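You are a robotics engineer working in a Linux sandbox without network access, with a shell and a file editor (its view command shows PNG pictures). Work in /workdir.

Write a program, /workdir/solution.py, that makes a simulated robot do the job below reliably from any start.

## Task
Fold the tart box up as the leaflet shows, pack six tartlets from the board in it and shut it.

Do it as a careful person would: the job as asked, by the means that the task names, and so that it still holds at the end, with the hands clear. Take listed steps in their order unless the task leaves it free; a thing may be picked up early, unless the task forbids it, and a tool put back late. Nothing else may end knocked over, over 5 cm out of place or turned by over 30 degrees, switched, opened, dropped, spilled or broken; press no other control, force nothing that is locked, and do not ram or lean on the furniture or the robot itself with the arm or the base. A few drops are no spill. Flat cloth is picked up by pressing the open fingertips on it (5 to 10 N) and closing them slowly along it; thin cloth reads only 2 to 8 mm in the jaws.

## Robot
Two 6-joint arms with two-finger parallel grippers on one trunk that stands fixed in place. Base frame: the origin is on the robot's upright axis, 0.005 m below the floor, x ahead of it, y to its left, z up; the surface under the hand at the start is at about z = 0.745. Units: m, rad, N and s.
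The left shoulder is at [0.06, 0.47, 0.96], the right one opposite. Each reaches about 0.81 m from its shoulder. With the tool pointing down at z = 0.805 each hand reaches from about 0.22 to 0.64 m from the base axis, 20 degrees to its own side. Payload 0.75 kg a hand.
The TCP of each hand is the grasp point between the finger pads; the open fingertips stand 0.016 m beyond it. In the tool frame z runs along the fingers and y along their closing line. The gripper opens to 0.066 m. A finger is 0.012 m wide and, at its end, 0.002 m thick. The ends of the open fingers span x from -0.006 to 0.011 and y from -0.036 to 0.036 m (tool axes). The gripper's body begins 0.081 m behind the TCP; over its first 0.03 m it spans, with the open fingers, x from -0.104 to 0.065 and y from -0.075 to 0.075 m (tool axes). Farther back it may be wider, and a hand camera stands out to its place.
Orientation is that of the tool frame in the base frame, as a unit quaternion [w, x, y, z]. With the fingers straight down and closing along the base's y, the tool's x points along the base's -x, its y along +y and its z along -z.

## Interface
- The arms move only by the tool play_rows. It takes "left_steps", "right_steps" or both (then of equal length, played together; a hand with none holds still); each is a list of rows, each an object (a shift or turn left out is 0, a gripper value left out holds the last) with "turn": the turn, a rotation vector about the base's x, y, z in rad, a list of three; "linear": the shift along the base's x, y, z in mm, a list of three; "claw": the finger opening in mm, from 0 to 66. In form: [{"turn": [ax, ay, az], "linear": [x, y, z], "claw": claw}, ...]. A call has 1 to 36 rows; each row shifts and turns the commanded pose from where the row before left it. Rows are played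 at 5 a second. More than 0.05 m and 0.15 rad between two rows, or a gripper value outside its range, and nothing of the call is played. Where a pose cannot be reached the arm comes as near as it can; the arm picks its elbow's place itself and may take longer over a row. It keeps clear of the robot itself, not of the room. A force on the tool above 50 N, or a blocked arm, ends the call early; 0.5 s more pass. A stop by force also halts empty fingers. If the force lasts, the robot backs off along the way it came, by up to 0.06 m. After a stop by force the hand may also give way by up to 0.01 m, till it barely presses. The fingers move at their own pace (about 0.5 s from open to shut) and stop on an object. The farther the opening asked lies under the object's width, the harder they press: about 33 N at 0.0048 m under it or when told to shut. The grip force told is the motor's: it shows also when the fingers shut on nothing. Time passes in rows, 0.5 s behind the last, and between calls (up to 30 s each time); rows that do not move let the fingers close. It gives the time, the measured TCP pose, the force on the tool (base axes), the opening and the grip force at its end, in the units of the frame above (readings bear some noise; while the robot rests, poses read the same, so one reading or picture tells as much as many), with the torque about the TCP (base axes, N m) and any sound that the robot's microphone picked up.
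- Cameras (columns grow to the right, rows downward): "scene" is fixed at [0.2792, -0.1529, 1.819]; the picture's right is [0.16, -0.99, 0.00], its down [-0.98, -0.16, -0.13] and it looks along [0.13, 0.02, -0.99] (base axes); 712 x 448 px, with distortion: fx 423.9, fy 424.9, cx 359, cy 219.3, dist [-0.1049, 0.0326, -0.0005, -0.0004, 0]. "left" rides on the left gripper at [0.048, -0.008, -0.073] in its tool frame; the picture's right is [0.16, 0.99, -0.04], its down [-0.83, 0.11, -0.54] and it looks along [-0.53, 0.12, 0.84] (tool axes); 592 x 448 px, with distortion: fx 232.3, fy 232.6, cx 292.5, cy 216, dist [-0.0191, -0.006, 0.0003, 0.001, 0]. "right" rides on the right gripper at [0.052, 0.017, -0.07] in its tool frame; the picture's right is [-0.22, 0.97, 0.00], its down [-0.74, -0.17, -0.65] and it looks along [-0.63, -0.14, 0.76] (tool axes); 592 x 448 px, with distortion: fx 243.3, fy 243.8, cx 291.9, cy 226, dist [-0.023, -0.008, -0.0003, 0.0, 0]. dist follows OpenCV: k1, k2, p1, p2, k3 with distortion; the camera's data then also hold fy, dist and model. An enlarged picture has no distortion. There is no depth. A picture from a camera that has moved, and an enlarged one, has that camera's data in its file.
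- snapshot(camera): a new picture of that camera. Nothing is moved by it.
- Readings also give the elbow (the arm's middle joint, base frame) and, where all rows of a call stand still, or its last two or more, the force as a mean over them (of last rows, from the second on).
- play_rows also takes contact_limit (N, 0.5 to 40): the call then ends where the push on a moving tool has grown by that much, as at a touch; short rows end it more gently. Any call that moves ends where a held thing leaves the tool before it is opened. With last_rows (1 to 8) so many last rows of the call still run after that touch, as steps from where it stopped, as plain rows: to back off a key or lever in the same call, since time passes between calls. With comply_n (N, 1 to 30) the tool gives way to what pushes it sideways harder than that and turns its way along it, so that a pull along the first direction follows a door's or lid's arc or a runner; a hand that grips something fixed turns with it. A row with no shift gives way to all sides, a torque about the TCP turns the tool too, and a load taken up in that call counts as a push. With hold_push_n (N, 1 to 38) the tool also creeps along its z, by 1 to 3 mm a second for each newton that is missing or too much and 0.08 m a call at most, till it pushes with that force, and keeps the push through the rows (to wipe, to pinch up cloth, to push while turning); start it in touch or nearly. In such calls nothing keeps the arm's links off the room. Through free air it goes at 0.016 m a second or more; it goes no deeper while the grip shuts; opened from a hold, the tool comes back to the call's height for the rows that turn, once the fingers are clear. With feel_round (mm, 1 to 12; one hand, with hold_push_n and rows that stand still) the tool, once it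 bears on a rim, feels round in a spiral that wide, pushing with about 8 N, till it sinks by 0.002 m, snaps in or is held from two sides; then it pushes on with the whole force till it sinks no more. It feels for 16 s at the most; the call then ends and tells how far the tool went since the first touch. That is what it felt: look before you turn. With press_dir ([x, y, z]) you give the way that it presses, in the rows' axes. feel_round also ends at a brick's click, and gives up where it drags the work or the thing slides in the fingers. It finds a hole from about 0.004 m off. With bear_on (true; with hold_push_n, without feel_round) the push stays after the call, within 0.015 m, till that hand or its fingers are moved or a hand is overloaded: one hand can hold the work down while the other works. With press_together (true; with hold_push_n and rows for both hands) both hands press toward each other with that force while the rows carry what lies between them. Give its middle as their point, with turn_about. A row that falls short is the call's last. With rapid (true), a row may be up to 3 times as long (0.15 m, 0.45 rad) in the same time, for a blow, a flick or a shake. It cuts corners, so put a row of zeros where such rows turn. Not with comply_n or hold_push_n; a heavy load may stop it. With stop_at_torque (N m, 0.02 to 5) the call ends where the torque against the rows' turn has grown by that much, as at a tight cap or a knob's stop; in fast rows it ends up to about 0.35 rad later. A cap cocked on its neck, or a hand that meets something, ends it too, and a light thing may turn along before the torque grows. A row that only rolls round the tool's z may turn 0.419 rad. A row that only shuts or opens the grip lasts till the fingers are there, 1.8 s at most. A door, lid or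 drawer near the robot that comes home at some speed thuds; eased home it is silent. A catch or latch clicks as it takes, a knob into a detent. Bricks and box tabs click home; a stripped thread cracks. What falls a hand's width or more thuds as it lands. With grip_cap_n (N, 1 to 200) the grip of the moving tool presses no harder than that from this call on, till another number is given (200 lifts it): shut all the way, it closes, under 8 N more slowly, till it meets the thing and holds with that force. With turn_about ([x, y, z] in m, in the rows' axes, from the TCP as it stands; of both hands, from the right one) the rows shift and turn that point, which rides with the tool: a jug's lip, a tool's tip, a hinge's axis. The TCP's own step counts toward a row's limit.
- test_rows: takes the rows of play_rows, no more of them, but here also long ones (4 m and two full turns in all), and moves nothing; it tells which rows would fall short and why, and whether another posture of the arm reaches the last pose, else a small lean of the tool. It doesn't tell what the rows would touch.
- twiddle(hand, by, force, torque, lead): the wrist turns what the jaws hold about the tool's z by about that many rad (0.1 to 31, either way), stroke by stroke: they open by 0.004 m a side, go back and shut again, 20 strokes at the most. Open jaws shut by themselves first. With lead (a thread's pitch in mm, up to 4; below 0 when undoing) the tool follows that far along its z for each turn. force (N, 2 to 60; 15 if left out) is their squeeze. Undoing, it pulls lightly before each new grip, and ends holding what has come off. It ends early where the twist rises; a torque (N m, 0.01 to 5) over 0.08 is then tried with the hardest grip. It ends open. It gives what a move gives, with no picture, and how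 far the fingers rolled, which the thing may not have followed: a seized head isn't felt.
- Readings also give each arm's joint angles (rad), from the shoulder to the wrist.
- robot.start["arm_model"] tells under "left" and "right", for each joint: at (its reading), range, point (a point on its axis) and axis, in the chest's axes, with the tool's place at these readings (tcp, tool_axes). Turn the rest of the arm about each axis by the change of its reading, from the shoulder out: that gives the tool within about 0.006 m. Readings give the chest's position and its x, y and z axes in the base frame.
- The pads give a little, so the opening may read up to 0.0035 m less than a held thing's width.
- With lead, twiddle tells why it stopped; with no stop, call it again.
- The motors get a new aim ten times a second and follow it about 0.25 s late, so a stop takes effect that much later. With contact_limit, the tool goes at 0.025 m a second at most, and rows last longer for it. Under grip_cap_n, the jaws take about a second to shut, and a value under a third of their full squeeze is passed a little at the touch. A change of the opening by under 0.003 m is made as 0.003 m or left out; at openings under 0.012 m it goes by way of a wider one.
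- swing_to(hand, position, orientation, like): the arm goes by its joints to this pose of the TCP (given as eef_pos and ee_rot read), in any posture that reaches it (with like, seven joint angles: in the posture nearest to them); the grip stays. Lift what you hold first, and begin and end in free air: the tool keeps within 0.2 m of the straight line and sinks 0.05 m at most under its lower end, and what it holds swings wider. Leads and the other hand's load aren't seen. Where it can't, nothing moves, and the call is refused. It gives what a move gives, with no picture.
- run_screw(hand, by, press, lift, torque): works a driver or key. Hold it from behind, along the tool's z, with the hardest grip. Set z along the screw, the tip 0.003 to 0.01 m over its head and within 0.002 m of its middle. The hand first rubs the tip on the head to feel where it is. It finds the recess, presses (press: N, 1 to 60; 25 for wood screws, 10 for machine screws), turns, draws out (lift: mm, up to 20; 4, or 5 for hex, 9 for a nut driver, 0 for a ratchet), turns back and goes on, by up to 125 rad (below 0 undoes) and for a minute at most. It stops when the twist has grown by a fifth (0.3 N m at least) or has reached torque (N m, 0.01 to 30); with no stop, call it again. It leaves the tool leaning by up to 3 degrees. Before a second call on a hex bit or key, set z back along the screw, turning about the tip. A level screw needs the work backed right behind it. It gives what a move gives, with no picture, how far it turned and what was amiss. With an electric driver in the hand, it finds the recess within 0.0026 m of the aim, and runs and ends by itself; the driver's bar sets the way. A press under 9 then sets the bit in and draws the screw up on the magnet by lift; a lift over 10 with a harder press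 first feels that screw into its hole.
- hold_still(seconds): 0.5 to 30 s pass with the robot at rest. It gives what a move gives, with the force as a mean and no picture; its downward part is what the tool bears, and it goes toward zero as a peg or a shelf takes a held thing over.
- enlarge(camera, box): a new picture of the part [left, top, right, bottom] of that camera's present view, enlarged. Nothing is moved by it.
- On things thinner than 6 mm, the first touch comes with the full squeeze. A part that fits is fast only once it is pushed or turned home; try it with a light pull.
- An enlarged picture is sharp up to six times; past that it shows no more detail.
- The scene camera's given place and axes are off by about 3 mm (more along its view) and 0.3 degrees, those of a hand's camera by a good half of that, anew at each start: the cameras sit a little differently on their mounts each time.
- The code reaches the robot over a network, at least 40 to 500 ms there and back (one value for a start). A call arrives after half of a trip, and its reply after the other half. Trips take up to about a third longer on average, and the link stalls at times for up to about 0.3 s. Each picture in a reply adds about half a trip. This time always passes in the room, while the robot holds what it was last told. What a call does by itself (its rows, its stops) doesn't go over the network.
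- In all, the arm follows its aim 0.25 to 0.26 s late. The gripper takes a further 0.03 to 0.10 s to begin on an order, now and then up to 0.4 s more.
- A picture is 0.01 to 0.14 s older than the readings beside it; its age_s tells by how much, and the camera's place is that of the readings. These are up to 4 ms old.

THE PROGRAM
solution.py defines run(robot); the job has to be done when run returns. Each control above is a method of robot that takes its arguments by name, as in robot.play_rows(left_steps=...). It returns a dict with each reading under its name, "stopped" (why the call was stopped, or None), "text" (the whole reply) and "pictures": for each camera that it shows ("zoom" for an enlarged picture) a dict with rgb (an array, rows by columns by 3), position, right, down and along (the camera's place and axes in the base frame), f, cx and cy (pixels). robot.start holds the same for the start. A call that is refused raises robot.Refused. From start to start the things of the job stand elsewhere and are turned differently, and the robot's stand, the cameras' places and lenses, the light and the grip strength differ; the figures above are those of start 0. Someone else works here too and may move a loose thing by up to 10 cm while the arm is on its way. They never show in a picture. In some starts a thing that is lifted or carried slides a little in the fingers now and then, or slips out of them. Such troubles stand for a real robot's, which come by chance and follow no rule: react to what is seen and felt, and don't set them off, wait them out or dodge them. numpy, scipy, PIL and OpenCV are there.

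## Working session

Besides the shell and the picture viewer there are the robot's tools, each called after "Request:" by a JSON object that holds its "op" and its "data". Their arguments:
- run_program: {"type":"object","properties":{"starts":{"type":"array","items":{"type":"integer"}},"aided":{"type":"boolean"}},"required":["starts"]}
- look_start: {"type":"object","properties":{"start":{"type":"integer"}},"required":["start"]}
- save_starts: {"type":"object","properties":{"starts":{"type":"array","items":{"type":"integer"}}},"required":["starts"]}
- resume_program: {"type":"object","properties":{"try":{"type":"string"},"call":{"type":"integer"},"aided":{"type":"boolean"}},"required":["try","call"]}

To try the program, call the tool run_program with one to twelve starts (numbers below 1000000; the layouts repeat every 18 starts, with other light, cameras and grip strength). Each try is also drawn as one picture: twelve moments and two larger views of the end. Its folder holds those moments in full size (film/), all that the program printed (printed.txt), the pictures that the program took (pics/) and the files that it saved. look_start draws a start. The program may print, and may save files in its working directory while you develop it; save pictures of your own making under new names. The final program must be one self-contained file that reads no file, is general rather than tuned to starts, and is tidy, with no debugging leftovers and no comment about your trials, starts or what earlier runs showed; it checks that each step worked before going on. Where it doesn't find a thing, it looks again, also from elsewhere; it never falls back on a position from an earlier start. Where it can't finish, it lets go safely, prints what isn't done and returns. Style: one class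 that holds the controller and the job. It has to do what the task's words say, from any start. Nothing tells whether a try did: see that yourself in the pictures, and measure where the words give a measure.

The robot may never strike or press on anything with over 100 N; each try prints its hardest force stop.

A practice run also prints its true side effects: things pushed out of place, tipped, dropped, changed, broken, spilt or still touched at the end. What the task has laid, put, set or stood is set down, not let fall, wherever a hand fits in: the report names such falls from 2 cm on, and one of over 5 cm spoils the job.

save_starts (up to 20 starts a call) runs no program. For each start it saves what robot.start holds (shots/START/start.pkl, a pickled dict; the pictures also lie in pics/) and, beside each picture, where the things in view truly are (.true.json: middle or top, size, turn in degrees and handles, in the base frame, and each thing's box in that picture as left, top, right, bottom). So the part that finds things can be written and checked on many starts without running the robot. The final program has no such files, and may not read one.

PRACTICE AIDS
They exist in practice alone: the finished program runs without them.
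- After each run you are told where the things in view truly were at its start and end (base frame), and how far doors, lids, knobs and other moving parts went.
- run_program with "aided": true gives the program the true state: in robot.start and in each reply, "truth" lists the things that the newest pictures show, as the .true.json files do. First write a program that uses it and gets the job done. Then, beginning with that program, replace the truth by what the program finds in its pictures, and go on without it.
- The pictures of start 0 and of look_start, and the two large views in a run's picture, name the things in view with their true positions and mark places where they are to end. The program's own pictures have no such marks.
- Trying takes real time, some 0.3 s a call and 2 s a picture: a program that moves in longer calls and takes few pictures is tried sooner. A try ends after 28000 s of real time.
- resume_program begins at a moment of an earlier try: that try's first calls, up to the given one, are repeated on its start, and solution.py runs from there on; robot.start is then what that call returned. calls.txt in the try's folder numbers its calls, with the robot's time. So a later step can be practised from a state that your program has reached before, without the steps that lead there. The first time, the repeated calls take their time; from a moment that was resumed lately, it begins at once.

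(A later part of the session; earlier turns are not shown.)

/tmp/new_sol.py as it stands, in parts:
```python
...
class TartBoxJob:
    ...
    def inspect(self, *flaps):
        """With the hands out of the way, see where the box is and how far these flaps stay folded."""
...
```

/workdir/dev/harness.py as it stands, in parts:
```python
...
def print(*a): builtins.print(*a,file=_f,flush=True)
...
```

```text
truly, at the start (base frame, m): tart box middle [0.372, 0.431, 0.75], turned -5.0 degrees; tartlet middle [0.435, -0.114, 0.771], turned -11.0 degrees; tart box inside top [0.372, 0.433, 0.752], turned -5.0 degrees; tartlet middle [0.513, -0.052, 0.771], turned 74.0 degrees; tartlet middle [0.328, -0.144, 0.771], turned -139.0 degrees; tartlet middle [0.299, -0.076, 0.771], turned 89.0 degrees; tartlet middle [0.463, 0.014, 0.771], turned -50.0 degrees; tartlet middle [0.399, -0.009, 0.771], turned -6.0 degrees; board middle [0.41, -0.069, 0.755], turned -65.0 degrees; tart box inner wall middle [0.358, 0.268, 0.75], turned to 0.0 degrees (shut 90.0, open 0.0); tart box wall top middle [0.36, 0.294, 0.75], turned to -0.0 degrees (shut 90.0, open 0.0); tart box front wall middle [0.363, 0.321, 0.75], turned to -0.0 degrees (shut 90.0, open 0.0); tart box right front ear middle [0.482, 0.309, 0.75], turned to -0.0 degrees (shut 90.0, open 0.0); tart box left front ear middle [0.243, 0.329, 0.75], turned to -0.0 degrees (shut 90.0, open 0.0); tart box right side middle [0.491, 0.421, 0.75], turned to 0.0 degrees (shut 90.0, open 0.0); tart box left side middle [0.252, 0.441, 0.75], turned to 0.0 degrees (shut 90.0, open 0.0)
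truly, at the end (base frame, m): tart box middle [0.357, 0.138, 0.75], turned 10.0 degrees; tartlet middle [0.435, -0.114, 0.771], turned -11.0 degrees; tart box inside top [0.356, 0.139, 0.752], turned 10.0 degrees; tartlet middle [0.513, -0.052, 0.771], turned 74.0 degrees; tartlet middle [0.328, -0.144, 0.771], turned -139.0 degrees; tartlet middle [0.299, -0.076, 0.771], turned 89.0 degrees; tartlet middle [0.463, 0.014, 0.771], turned -50.0 degrees; tartlet middle [0.399, -0.009, 0.771], turned -6.0 degrees; tart box left lid wing middle [0.233, 0.318, 0.822], turned to 95.4 degrees (shut 90.0, open 0.0); tart box left back ear middle [0.273, 0.207, 0.774], turned to 90.5 degrees (shut 90.0, open 0.0); tart box left side middle [0.262, 0.121, 0.774], turned to 89.7 degrees (shut 90.0, open 0.0); tart box lid flap middle [0.308, 0.412, 0.856], turned to 62.7 degrees (shut 90.0, open 0.0); tart box lid middle [0.321, 0.338, 0.804], turned to -1.4 degrees (shut 90.0, open 0.0); tart box back wall middle [0.338, 0.244, 0.76], turned to 25.6 degrees (shut 90.0, open 0.0); tart box wall top middle [0.371, 0.055, 0.797], turned to 94.3 degrees (shut 90.0, open 0.0); tart box right lid wing middle [0.411, 0.349, 0.822], turned to 95.5 degrees (shut 90.0, open 0.0)
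truly, parts that move: tart box inner wall turns from 90 (shut) to 0 (open) degrees: 0 at the start, 0 to 110 on the way, 84.9 at the end; tart box wall top turns from 90 (shut) to 0 (open) degrees: -0 at the start, -0.2 to 97.8 on the way, 94.3 at the end; tart box front wall turns from 90 (shut) to 0 (open) degrees: -0 at the start, -1 to 90.4 on the way, 89.4 at the end; tart box right front ear turns from 90 (shut) to 0 (open) degrees: -0 at the start, -1 to 152.3 on the way, 89.6 at the end; tart box left front ear turns from 90 (shut) to 0 (open) degrees: -0 at the start, -1.1 to 152 on the way, 89.6 at the end; tart box right side turns from 90 (shut) to 0 (open) degrees: 0 at the start, 0 to 120.1 on the way, 89.7 at the end; tart box left side turns from 90 (shut) to 0 (open) degrees: 0 at the start, 0 to 121.5 on the way, 89.7 at the end; tart box back wall turns from 90 (shut) to 0 (open) degrees: -0 at the start, -1.8 to 25.6 on the way, 25.6 at the end
Traceback (most recent call last):
  File "solution.py", line 1814, in run
    TartBoxJob(robot).run()
    ~~~~~~~~~~~~~~~~~~~~~^^
  File "solution.py", line 1807, in run
    if not self.attempt(what, step):
           ~~~~~~~~~~~~^^^^^^^^^^^^
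  File "solution.py", line 1791, in attempt
    step()
    ~~~~^^
  File "solution.py", line 1639, in pack
    effort, direct = self.plan_transfer(tartlets, movable, seats[seat], yaws)
                     ~~~~~~~~~~~~~~~~~~^^^^^^^^^^^^^^^^^^^^^^^^^^^^^^^^^^^^^^
  File "solution.py", line 1522, in plan_transfer
    endings = sorted((cost(hand, goal, yaw, lean, 57, ~(movable & inside)), hand, yaw, lean)
  File "solution.py", line 1522, in <genexpr>
    endings = sorted((cost(hand, goal, yaw, lean, 57, ~(movable & inside)), hand, yaw, lean)
                      ~~~~^^^^^^^^^^^^^^^^^^^^^^^^^^^^^^^^^^^^^^^^^^^^^^^^
  File "solution.py", line 1519, in cost
    return effort + 1.5 * max(abs(lean) - 18, 0) + np.interp(finger_room(point, np.r_[tops, rim]), (-20, -2, 3, 10), (600, 90, 15, 0))
                                                             ~~~~~~~~~~~^^^^^^^^^^^^^^^^^^^^^^^^^
  File "solution.py", line 375, in finger_room
    for across in (-1, 0, 1) for side in (-1, 1) for half in (point["claw"] / 2, TARTLET_GRIP / 2)])
                                                                                 ^^^^^^^^^^^^
NameError: name 'TARTLET_GRIP' is not defined

start 431: the program crashed; ended at 1105 s after 420 calls; force stops 0; side effects: none; picture: runs/164_start431/film.png
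truly, at the start (base frame, m): tart box middle [0.432, 0.256, 0.732], turned 14.0 degrees; tartlet middle [0.551, 0.006, 0.753], turned -65.0 degrees; tart box inside top [0.432, 0.258, 0.734], turned 14.0 degrees; tartlet middle [0.366, -0.059, 0.753], turned -174.0 degrees; tartlet middle [0.399, -0.138, 0.753], turned -171.0 degrees; tartlet middle [0.558, -0.094, 0.753], turned 148.0 degrees; tartlet middle [0.477, -0.106, 0.753], turned -106.0 degrees; tartlet middle [0.448, -0.043, 0.753], turned 5.0 degrees; tart box front wall middle [0.459, 0.15, 0.732], turned to -0.0 degrees (shut 90.0, open 0.0); tart box right side middle [0.548, 0.286, 0.732], turned to 0.0 degrees (shut 90.0, open 0.0); tart box wall top middle [0.466, 0.123, 0.732], turned to -0.0 degrees (shut 90.0, open 0.0); tart box back wall middle [0.405, 0.363, 0.732], turned to -0.0 degrees (shut 90.0, open 0.0); tart box left side middle [0.316, 0.227, 0.732], turned to 0.0 degrees (shut 90.0, open 0.0); tart box inner wall middle [0.472, 0.098, 0.732], turned to 0.0 degrees (shut 90.0, open 0.0); tart box right front ear middle [0.576, 0.177, 0.732], turned to -0.0 degrees (shut 90.0, open 0.0); tart box left front ear middle [0.343, 0.118, 0.732], turned to -0.0 degrees (shut 90.0, open 0.0)
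truly, at the end (base frame, m): tart box middle [0.362, 0.118, 0.732], turned 10.0 degrees; tartlet middle [0.551, 0.006, 0.753], turned -65.0 degrees; tart box inside top [0.362, 0.12, 0.734], turned 10.0 degrees; tartlet middle [0.366, -0.059, 0.753], turned -174.0 degrees; tartlet middle [0.399, -0.138, 0.753], turned -171.0 degrees; tartlet middle [0.558, -0.094, 0.753], turned 148.0 degrees; tartlet middle [0.477, -0.106, 0.753], turned -106.0 degrees; tartlet middle [0.448, -0.043, 0.753], turned 5.0 degrees; tart box lid flap middle [0.312, 0.392, 0.838], turned to 64.2 degrees (shut 90.0, open 0.0); tart box left lid wing middle [0.237, 0.298, 0.804], turned to 93.4 degrees (shut 90.0, open 0.0); tart box lid middle [0.326, 0.318, 0.786], turned to -1.4 degrees (shut 90.0, open 0.0); tart box right lid wing middle [0.416, 0.33, 0.804], turned to 93.7 degrees (shut 90.0, open 0.0)
truly, parts that move: tart box front wall turns from 90 (shut) to 0 (open) degrees: -0 at the start, -0 to 91 on the way, 89.4 at the end; tart box right side turns from 90 (shut) to 0 (open) degrees: 0 at the start, 0 to 109.5 on the way, 90.1 at the end; tart box wall top turns from 90 (shut) to 0 (open) degrees: -0 at the start, -0.1 to 97.9 on the way, 88.3 at the end; tart box back wall turns from 90 (shut) to 0 (open) degrees: -0 at the start, -1.8 to 25.9 on the way, 25.5 at the end; tart box left side turns from 90 (shut) to 0 (open) degrees: 0 at the start, 0 to 113 on the way, 89.4 at the end; tart box inner wall turns from 90 (shut) to 0 (open) degrees: 0 at the start, 0 to 108.3 on the way, 90.8 at the end; tart box right front ear turns from 90 (shut) to 0 (open) degrees: -0 at the start, -1.2 to 150 on the way, 89.6 at the end; tart box left front ear turns from 90 (shut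) to 0 (open) degrees: -0 at the start, -1.1 to 151.6 on the way, 89.6 at the end
Traceback (most recent call last):
  File "solution.py", line 1814, in run
    TartBoxJob(robot).run()
    ~~~~~~~~~~~~~~~~~~~~~^^
  File "solution.py", line 1807, in run
    if not self.attempt(what, step):
           ~~~~~~~~~~~~^^^^^^^^^^^^
  File "solution.py", line 1791, in attempt
    step()
    ~~~~^^
  File "solution.py", line 1639, in pack
    effort, direct = self.plan_transfer(tartlets, movable, seats[seat], yaws)
                     ~~~~~~~~~~~~~~~~~~^^^^^^^^^^^^^^^^^^^^^^^^^^^^^^^^^^^^^^
  File "solution.py", line 1522, in plan_transfer
    endings = sorted((cost(hand, goal, yaw, lean, 57, ~(movable & inside)), hand, yaw, lean)
  File "solution.py", line 1522, in <genexpr>
    endings = sorted((cost(hand, goal, yaw, lean, 57, ~(movable & inside)), hand, yaw, lean)
                      ~~~~^^^^^^^^^^^^^^^^^^^^^^^^^^^^^^^^^^^^^^^^^^^^^^^^
  File "solution.py", line 1519, in cost
    return effort + 1.5 * max(abs(lean) - 18, 0) + np.interp(finger_room(point, np.r_[tops, rim]), (-20, -2, 3, 10), (600, 90, 15, 0))
                                                             ~~~~~~~~~~~^^^^^^^^^^^^^^^^^^^^^^^^^
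  File "solution.py", line 375, in finger_room
    for across in (-1, 0, 1) for side in (-1, 1) for half in (point["claw"] / 2, TARTLET_GRIP / 2)])
                                                                                 ^^^^^^^^^^^^
NameError: name 'TARTLET_GRIP' is not defined
```

```bash
cd /workdir && ls && cat mkfinal.sh && grep -n "TARTLET_GRIP\|LIGHT_GRIP\|FIRM_GRIP" src/*.py solution.py && wc -l solution.py src/*.py
```

```text
__pycache__
dev
final_v1.py
final_v2.py
final_v3.py
fl.sh
last.sh
mk.sh
mkfinal.sh
mont.py
o.sh
old
pics
pr.sh
runs
shots
solution.py
src
src_104
src_157
st.sh
start0
#!/bin/bash
cd /workdir; cat src/[a-w]_*.py | grep -v '# DEV' > solution.py
printf '\n\ndef run(robot):\n    TartBoxJob(robot).run()\n' >> solution.py
python3 -m py_compile solution.py && python3 -m pyflakes solution.py 2>/dev/null; wc solution.py
src/c_ctl.py:45:LIGHT_GRIP = 44.0       # the opening at which the fingers hold a tartlet without denting it
src/c_ctl.py:46:FIRM_GRIP = 42.0        # for tartlets that keep slipping out
src/c_ctl.py:83:                     for across in (-1, 0, 1) for side in (-1, 1) for half in (point["claw"] / 2, TARTLET_GRIP / 2)])
src/c_ctl.py:124:        self.tartlet_grip, self.last_held = LIGHT_GRIP, True
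src/i_pack.py:152:                self.tartlet_grip = FIRM_GRIP
solution.py:337:LIGHT_GRIP = 44.0       # the opening at which the fingers hold a tartlet without denting it
solution.py:338:FIRM_GRIP = 42.0        # for tartlets that keep slipping out
solution.py:375:                     for across in (-1, 0, 1) for side in (-1, 1) for half in (point["claw"] / 2, TARTLET_GRIP / 2)])
solution.py:416:        self.tartlet_grip, self.last_held = LIGHT_GRIP, True
solution.py:1604:                self.tartlet_grip = FIRM_GRIP
  1814 solution.py
   171 src/a_head.py
   121 src/b_vis.py
   409 src/c_ctl.py
   255 src/d_see.py
    82 src/e_plan.py
   175 src/f_flap.py
   176 src/g_front.py
    81 src/h_back.py
   197 src/i_pack.py
   126 src/j_shut.py
    38 src/k_run.py
  3645 total
```

```bash
cd /workdir && sed -i 's/TARTLET_GRIP/LIGHT_GRIP/' src/*.py && cat > dev/names.py <<'EOF'
import sys, dis, builtins, types, importlib.util, ast
path = sys.argv[1]
spec = importlib.util.spec_from_file_location("m", path); m = importlib.util.module_from_spec(spec); spec.loader.exec_module(m)
src = open(path).read()
code = compile(src, path, "exec")
bad = set(); used=set(); attrs_loaded=set(); attrs_stored=set()
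def walk(c):
    for i in dis.get_instructions(c):
        if i.opname in ("LOAD_GLOBAL", "LOAD_NAME"):
            used.add(i.argval)
            if not hasattr(m, i.argval) and not hasattr(builtins, i.argval) and i.opname == "LOAD_GLOBAL":
                bad.add((c.co_name, i.argval))
    for k in c.co_consts:
        if isinstance(k, types.CodeType): walk(k)
walk(code)
print("undefined globals:", bad)
tree = ast.parse(src)
for n in ast.walk(tree):
    if isinstance(n, ast.Attribute) and isinstance(n.value, ast.Name) and n.value.id == "self":
        (attrs_stored if isinstance(n.ctx, ast.Store) else attrs_loaded).add(n.attr)
cls = m.TartBoxJob
print("undefined self attrs:", {a for a in attrs_loaded if a not in attrs_stored and not hasattr(cls, a)})
print("unused methods:", {a for a in vars(cls) if not a.startswith("__") and a not in attrs_loaded})
print("unused globals:", {a for a in vars(m) if not a.startswith("__") and a not in used})
import inspect
# arity of self.method(...) and function calls
for n in ast.walk(tree):
    if isinstance(n, ast.Call):
        f=None; extra=[]
        if isinstance(n.func, ast.Attribute) and isinstance(n.func.value, ast.Name) and n.func.value.id=="self" and hasattr(cls,n.func.attr):
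            f=getattr(cls,n.func.attr); extra=[None] if not isinstance(vars(cls)[n.func.attr], staticmethod) else []
        elif isinstance(n.func, ast.Name) and isinstance(getattr(m,n.func.id,None), types.FunctionType) and getattr(m,n.func.id).__module__=="m":
            f=getattr(m,n.func.id)
        if f is None or any(isinstance(a, ast.Starred) for a in n.args) or any(k.arg is None for k in n.keywords): continue
        try: inspect.signature(f).bind(*(extra+[0]*len(n.args)), **{k.arg:0 for k in n.keywords})
        except TypeError as e: print("line", n.lineno, f.__name__, e)
EOF
sed -i 's#python3 -m pyflakes solution.py 2>/dev/null#python3 dev/names.py solution.py#' mkfinal.sh && ./mkfinal.sh && cp solution.py final_v3.py && cat src/[a-w]_*.py | grep -v '# DEV' > /tmp/new_sol.py; OMP_NUM_THREADS=1 timeout 500 python3 dev/t_relay.py 161 | tail -30
```

```text
undefined globals: set()
undefined self attrs: set()
unused methods: {'run'}
unused globals: {'run'}
  1814  12461 101589 solution.py
161_start312 l9 l9 l36 l36 l36 r18                room  0.7 | l9 l9 >r0 l0 >r0 l0 >r0 l0 >r9 l0            room  3.5  18s
161_start403 r0 r0 r18 r0 r0 r0                   room  3.5 | r0 r0 r18 r0 r0 r0                           room  3.5   8s
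161_start405 l0 l9 l9 l27 l36 >r0 l0              room  1.8 | l0 l9 l9 l18 >r0 l0 >r0 l0                   room  2.8  12s
161_start406 l18 r9 l36 r27 r36 r0                room  0.4 | l18 r9 >r0 l27 r18 >r0 l18 r0                room  0.4  21s
161_start409 l9 l36 >r0 l9 >r0 l9 >r0 l9 r36      room  0.5 | l9 >r0 l9 >r0 l9 >r0 l9 >r0 l9 >r18 l9       room  3.5  20s
161_start411 r0 r0 r9 r9 r18 r36                  room  1.9 | r0 r0 r9 r9 r18 >r18 r9                      room  3.5   5s
161_start412 l9 l0 l9 l27 l36 r18                 room  0.8 | l9 l0 l9 >r0 l0 >r0 l0 >r9 l0                room  3.5  15s
161_start413 l9 l27 l36 l36 >r0 l9 r18            room -0.1 | l9 >r0 l9 l18 >r0 l9 >r18 l9 >l27 l9         room  3.5  18s
(array([ 0,  9, 18, 27, 36]), array([16, 15,  6,  4, 12]))
(array([ 0,  9, 18, 27]), array([34, 23, 10,  2]))
```

```bash
cd /workdir && cat src/i_pack.py src/k_run.py
```

```text
    # ---- Packing

    def filling_fit(self, picture, floor, places, margin):
        """A grid around some places, and how well each point fits the round yellow filling of a tartlet standing at this height."""
        low, high = places[:, :2].min(0) - margin, places[:, :2].max(0) + margin
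        grid = np.dstack(np.mgrid[low[0]:high[0], low[1]:high[1]])
        view = self.top_view(picture, floor + TARTLET_HEIGHT - 2, grid)
        slope = np.array(np.gradient(cv2.GaussianBlur(np.log(np.maximum(view @ vec(1, 1, -1), 0) + 20), (0, 0), 0.6)))
        offsets = np.mgrid[-25:26, -25:26]
        ring = np.exp(-(np.hypot(*offsets) - FILLING_RADIUS) ** 2 / 0.8)
        inwards = -offsets * ring / ring.sum() / FILLING_RADIUS
        fit = sum(cv2.filter2D(part / (np.hypot(*slope) + 0.02), -1, kernel) for part, kernel in zip(slope, inwards))
        return grid, fit * (cv2.blur(yellowness(view), (25, 25)) > 0.18)

    def find_tartlets(self, picture, floor, places, margin):
        """The tartlets near some places that stand at about this height: x, y and the height of their foot over the table."""
        grid, fit = self.filling_fit(picture, floor, places, margin)
        peaks = (fit > FILLING_FIT) & (fit == cv2.dilate(fit, np.ones((41, 41))))
        found, eye = grid[peaks][np.argsort(-fit[peaks])], self.camera(picture)[0]
        feet = np.where(self.in_box(found), CARD, BOARD * on_grid(self.board, found))
        return np.c_[found + (found - eye[:2]) * ((floor - feet) / (eye[2] - self.table))[:, None], feet]

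    def see_tartlets(self):
        """Map the table anew, and tell where the tartlets stand. Those that the scene camera doesn't show are sought from above."""
        def views():
            for margin in (100, 250):
                yield self.close_up(np.c_[area, np.full(len(area), self.table)], margin), BOARD, area, margin
            yield self.view_from_above(self.box[:2], 190), CARD, area[-1:], 130
            yield self.view_from_above(area.mean(0), 250), BOARD, area, 150

        self.map_table(self.picture("scene"))
        area, tartlets = np.r_[GRID[self.board > 0], [self.box[:2]]], np.zeros((0, 3))
        for view in views():
            for tartlet in self.find_tartlets(*view):
                if (np.linalg.norm(tartlets - tartlet, axis=1) > 30).all():
                    tartlets = np.r_[tartlets, [tartlet]]
            if len(tartlets) >= len(SEATS):
                break
            print("only", len(tartlets))  # DEV
        tartlets = tartlets[:len(SEATS)]
        for tartlet in tartlets[~self.in_box(tartlets)]:
            self.heights[np.linalg.norm(GRID - tartlet[:2], axis=2) < TARTLET_RADIUS + 10] = tartlet[2] + TARTLET_HEIGHT
        return tartlets

    def in_box(self, places):
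        return (abs((places[:, :2] - self.box[:2]) @ self.box_frame()[1][:2, :2]) < (96, 86)).all(1)

    def on_tartlet(self, place, yaw, lean, claw):
        """The fingertips on both sides of a tartlet, well under its rim, the hand leaning about the line they close on."""
        axes = about(Z, yaw) @ about(Y, lean) @ tool_axes(-Z, Y)
        return waypoint(place + Z * (self.table + 15.5) + axes[:, 2] * 10.5, axes, claw, speed=12)

    def plan_transfer(self, tartlets, movable, goal, yaws):
        """The least effort to bring one of the movable tartlets to the goal, with its hand, tartlet and way. A hand that leans far holds badly."""
        def cost(hand, place, yaw, lean, claw, others):
            point = self.on_tartlet(place, yaw, lean, claw)
            effort = self.effort(hand, [shifted(point, Z * (CARRY_HEIGHT - place[2])), point])
            if effort > 100 or self.joints(hand, point["tcp"], point["axes"], JOINT_GIVE) is None:
                return np.inf
            tops = np.c_[tartlets[others] + Z * (self.table + TARTLET_HEIGHT), np.full(others.sum(), TARTLET_RADIUS)]
            return effort + 1.5 * max(abs(lean) - 18, 0) + np.interp(finger_room(point, np.r_[tops, rim]), (-20, -2, 3, 10), (600, 90, 15, 0))

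        rim, inside, plans = np.c_[self.box_outline(), np.ones(len(RIM_POINT))], self.in_box(tartlets), []
        endings = sorted((cost(hand, goal, yaw, lean, 57, ~(movable & inside)), hand, yaw, lean)
                         for hand in HANDS for yaw in yaws for lean in range(-36, 37, 9))
        for end_cost, hand, yaw, lean in endings:
            if end_cost < min([240] + [plan[0] for plan in plans]):
                for k in np.flatnonzero(movable):
                    opening, others = 58 if inside[k] else 66, np.arange(len(tartlets)) != k
                    passed = (np.linalg.norm(np.linspace(tartlets[k], goal, 40)[:, None] - tartlets[others], axis=2).min(0) < 42).sum()
                    plans += [(end_cost + cost(hand, tartlets[k], yaw + twist, lean, opening, others) + abs(twist) / 20 + 8 * passed,
                               hand, k, yaw, twist, lean, opening) for twist in range(-165, 166, 15)]
        for total, hand, k, yaw, twist, lean, opening in sorted(plans)[:200]:
            stations = np.r_[[(*tartlets[k], yaw + twist)],
                             np.linspace((*tartlets[k, :2], CARRY_HEIGHT, yaw + twist), (*goal[:2], CARRY_HEIGHT, yaw), 6), [(*goal, yaw)]]
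            way = [self.on_tartlet(station[:3], station[3], lean, opening) for station in stations]
            if total < 320 + 220 * inside[k] and self.effort(hand, way) < 100:
                way[0]["told"] = "transfer", hand, round(total), tartlets[k], round(yaw), twist, lean  # DEV
                return total, (hand, tartlets[k], way)
        return np.inf, None

    def tartlet_offset(self, hand, place, least_fit=FILLING_FIT):
        """How far from a place the hand's camera sees a tartlet, or None. Its known size gives its height."""
        picture, found = self.picture(hand), []
        for rise in np.arange(-3 - place[2] * (place[2] == BOARD), 10):
            grid, fit = self.filling_fit(picture, place[2] + rise, place[None], 42)
            fit *= np.linalg.norm(grid - place[:2], axis=2) < 16
            found.append((fit.max(), *(grid.reshape(-1, 2)[fit.argmax()] - place[:2]), max(rise, -3) if rise > -9 else -BOARD))
        print("offset", np.round(max(found), 2).tolist())  # DEV
        return np.array(max(found)[1:]) if max(found)[0] > least_fit else None

    def holds_tartlet(self, hand):
        """Whether the fingers feel a tartlet, or else whether what shows between them rises with the hand."""
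        def pattern(image):
            detail = dict(picture, smooth=image - cv2.GaussianBlur(image, (0, 0), 3))
            return self.top_view(detail, middle[2] - self.table, middle[:2] + np.multiply.outer(np.arange(4, 13), ring)).sum(2).ravel()

        print("holds", self.n, "-", "-", round(self.gap(hand), 1), self.reading[hand + "_grip_force"], round(self.tip_height(hand)))  # DEV
        if self.reading[hand + "_grip_force"] > 0.5:
            return True
        (tcp, axes), picture = self.pose(hand), self.picture(hand)
        middle, ring = tcp + axes @ vec(3, 0, 5.5) + Z * 3, np.c_[cos(np.arange(0, 360, 5)), sin(np.arange(0, 360, 5))]
        self.move(**{hand: [shifted(self.here(hand), Z * 20, speed=5)]})
        print("rises", self.n, round(np.corrcoef(pattern(picture["smooth"]), pattern(self.picture(hand)["smooth"]))[0, 1], 2))  # DEV
        return np.corrcoef(pattern(picture["smooth"]), pattern(self.picture(hand)["smooth"]))[0, 1] > 0.4

    def bring(self, hand, way):
        """Move with a tartlet. So light a grip is at times reported as lost, so check whether it is."""
        for _ in range(6):
            try:
                self.settle(hand, way, 2.5, carrying=True)
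                return True
            except Trouble:
                self.move(**{hand: [shifted(self.here(hand), Z * max(45 - self.tip_height(hand), 0), claw=self.tartlet_grip, speed=5)]})
                if not self.holds_tartlet(hand):
                    return False
                way = way[np.argmin([np.linalg.norm(point["tcp"] - self.pose(hand)[0]) for point in way]):]
        self.settle(hand, way, 2.5)
        return True

    def transfer(self, hand, tartlet, way, aside=np.zeros(3)):
        """Carry a tartlet along a way, low and lightly held, and tell whether it got there.

        It comes down `aside` of its goal, clear of its neighbours, and is then eased over.
        """
        print(*way[0]["told"])  # DEV
        self.approach(hand, [way[1]] * 2)
        offset = self.tartlet_offset(hand, tartlet)
        if offset is None:
            return False
        # A small error of height is the arm's own and holds for the whole way.
        error = offset * Z * (offset[2] > -BOARD)
        way = [shifted(way[0], offset), shifted(way[1], offset * (1, 1, 0) + error)] + [shifted(point, error) for point in way[2:]]
        grasp = way[0]
        self.settle(hand, [shifted(grasp, Z * 20)], 2.5)
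        nearer = self.tartlet_offset(hand, tartlet, 0.5)
        if nearer is None or np.linalg.norm((nearer - offset)[:2]) > 6:
            return False
        self.settle(hand, [grasp], 2.5)
        way = [dict(point, claw=self.tartlet_grip) for point in way]
        self.move(**{hand: way[:1] * 8}, grip_cap_n=2)
        down = shifted(way[-1], -self.lag(hand) * Z)
        held = (self.bring(hand, [shifted(way[0], Z * 24, speed=5)]) and self.holds_tartlet(hand)
                and self.bring(hand, [*way[1:-2], shifted(way[-2], aside), shifted(down, aside + Z * 28)]) and self.holds_tartlet(hand)
                and self.bring(hand, [shifted(down, aside + Z * 5), shifted(down, Z * 4, speed=4)]))
        if held:
            self.move(**{hand: [dict(down, speed=2)]})
        else:
            print("A tartlet slipped out of the fingers.")
            if not self.last_held:
                self.tartlet_grip = FIRM_GRIP
        self.last_held = held
        released = dict(self.here(hand), claw=57)
        self.move(**{hand: [released] * 5})
        self.move(**{hand: [shifted(released, Z * 14, speed=4), self.aloft(hand, released)]})
        return held

    def plan_relay(self, tartlets, movable, goal, yaws, most_effort):
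        """A transfer to a spot on the board from which the way to the goal is easier, or None."""
        spots = GRID[depth_in(self.board) > 34]
        spots = spots[(np.linalg.norm(spots[:, None] - tartlets[:, :2], axis=2) > 66).all(1)]
        for spot in spots[np.linalg.norm(spots - SHOULDER["left"][:2], axis=1).argsort()][:200:20]:
            then = np.r_[tartlets[~(movable & self.in_box(tartlets))], [(*spot, BOARD)]]
            if self.plan_transfer(then, np.arange(len(then)) == len(then) - 1, goal, yaws)[0] < most_effort:
                effort, plan = self.plan_transfer(tartlets, movable, then[-1], range(0, 360, 30))
                if effort < most_effort:
                    return plan
        return None

    def pack(self):
        """Fill the seats. Only a tartlet that was set down counts; one that slipped into the box is taken up again."""
        if not self.filled.any():
            self.carry("packing")
        for _ in range(25):
            self.look({"back wall": 4})
            tartlets = self.see_tartlets()
            origin, axes = self.box_frame()
            seats = origin * (1, 1, 0) + SEATS @ axes.T
            seated = np.linalg.norm(tartlets[:, None] - seats, axis=2) < 16
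            self.filled &= seated.any(0)
            if self.filled.all() or len(tartlets) != 6: print("tarts", ((tartlets - origin) @ axes)[self.in_box(tartlets), :2].round().astype(int).tolist(), len(tartlets))  # DEV
            if self.filled.all():
                return
            seat, loose = self.filled.argmin(), ~seated[:, self.filled].any(1)
            astray, yaws = loose & self.in_box(tartlets), self.box[2] + vec(0, 180)
            movable = astray if astray.any() else loose
            effort, direct = self.plan_transfer(tartlets, movable, seats[seat], yaws)
            relay = effort > 85 and self.plan_relay(tartlets, movable, seats[seat], yaws, effort - 25)
            if relay:
                self.transfer(*relay)
            elif direct:
                self.filled[seat] = self.transfer(*direct, axes @ X * 6 * np.sign(SEATS[seat, 0]))
            else:
                raise Trouble("no tartlet is in reach")
            self.park((relay or direct)[0])
        raise Trouble("the tartlets are not all in the box")

    # ---- The job

    def survey(self):
        self.park(*HANDS)
        self.find_blank()
        self.map_table(self.picture("scene"))
        for hand, views in (("left", 8), ("right", 6)):
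            self.calibrate(hand, views)
            self.park(hand)
        self.look()
        self.see_tartlets()

    def attempt(self, what, step):
        """Do a step of the job; after a trouble, let go and begin it again."""
        for _ in range(3):
            self.vigour = dict.fromkeys(HANDS, 1.0)
            try:
                step()
                return True
            except (Trouble, self.robot.Refused) as trouble:
                print(f"Trouble {what}: {trouble}")
                self.let_go()
        return False

    def steps(self):
        return (("finding the box", self.survey), ("folding the sides", self.fold_sides), ("folding the front ears", self.fold_front_ears),
                ("folding the front wall", self.fold_front_wall), ("folding the back and the lid's flaps", self.fold_back),
                ("packing the tartlets", self.pack), ("shutting the lid", self.shut_lid))

    def run(self):
        self.wake(*HANDS)
        steps = self.steps()
        for number, (what, step) in enumerate(steps):
            if not self.attempt(what, step):
                print("Not done:", ", ".join(what for what, _ in steps[number:]))
                return
        print("The box is folded, packed and shut.")
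```

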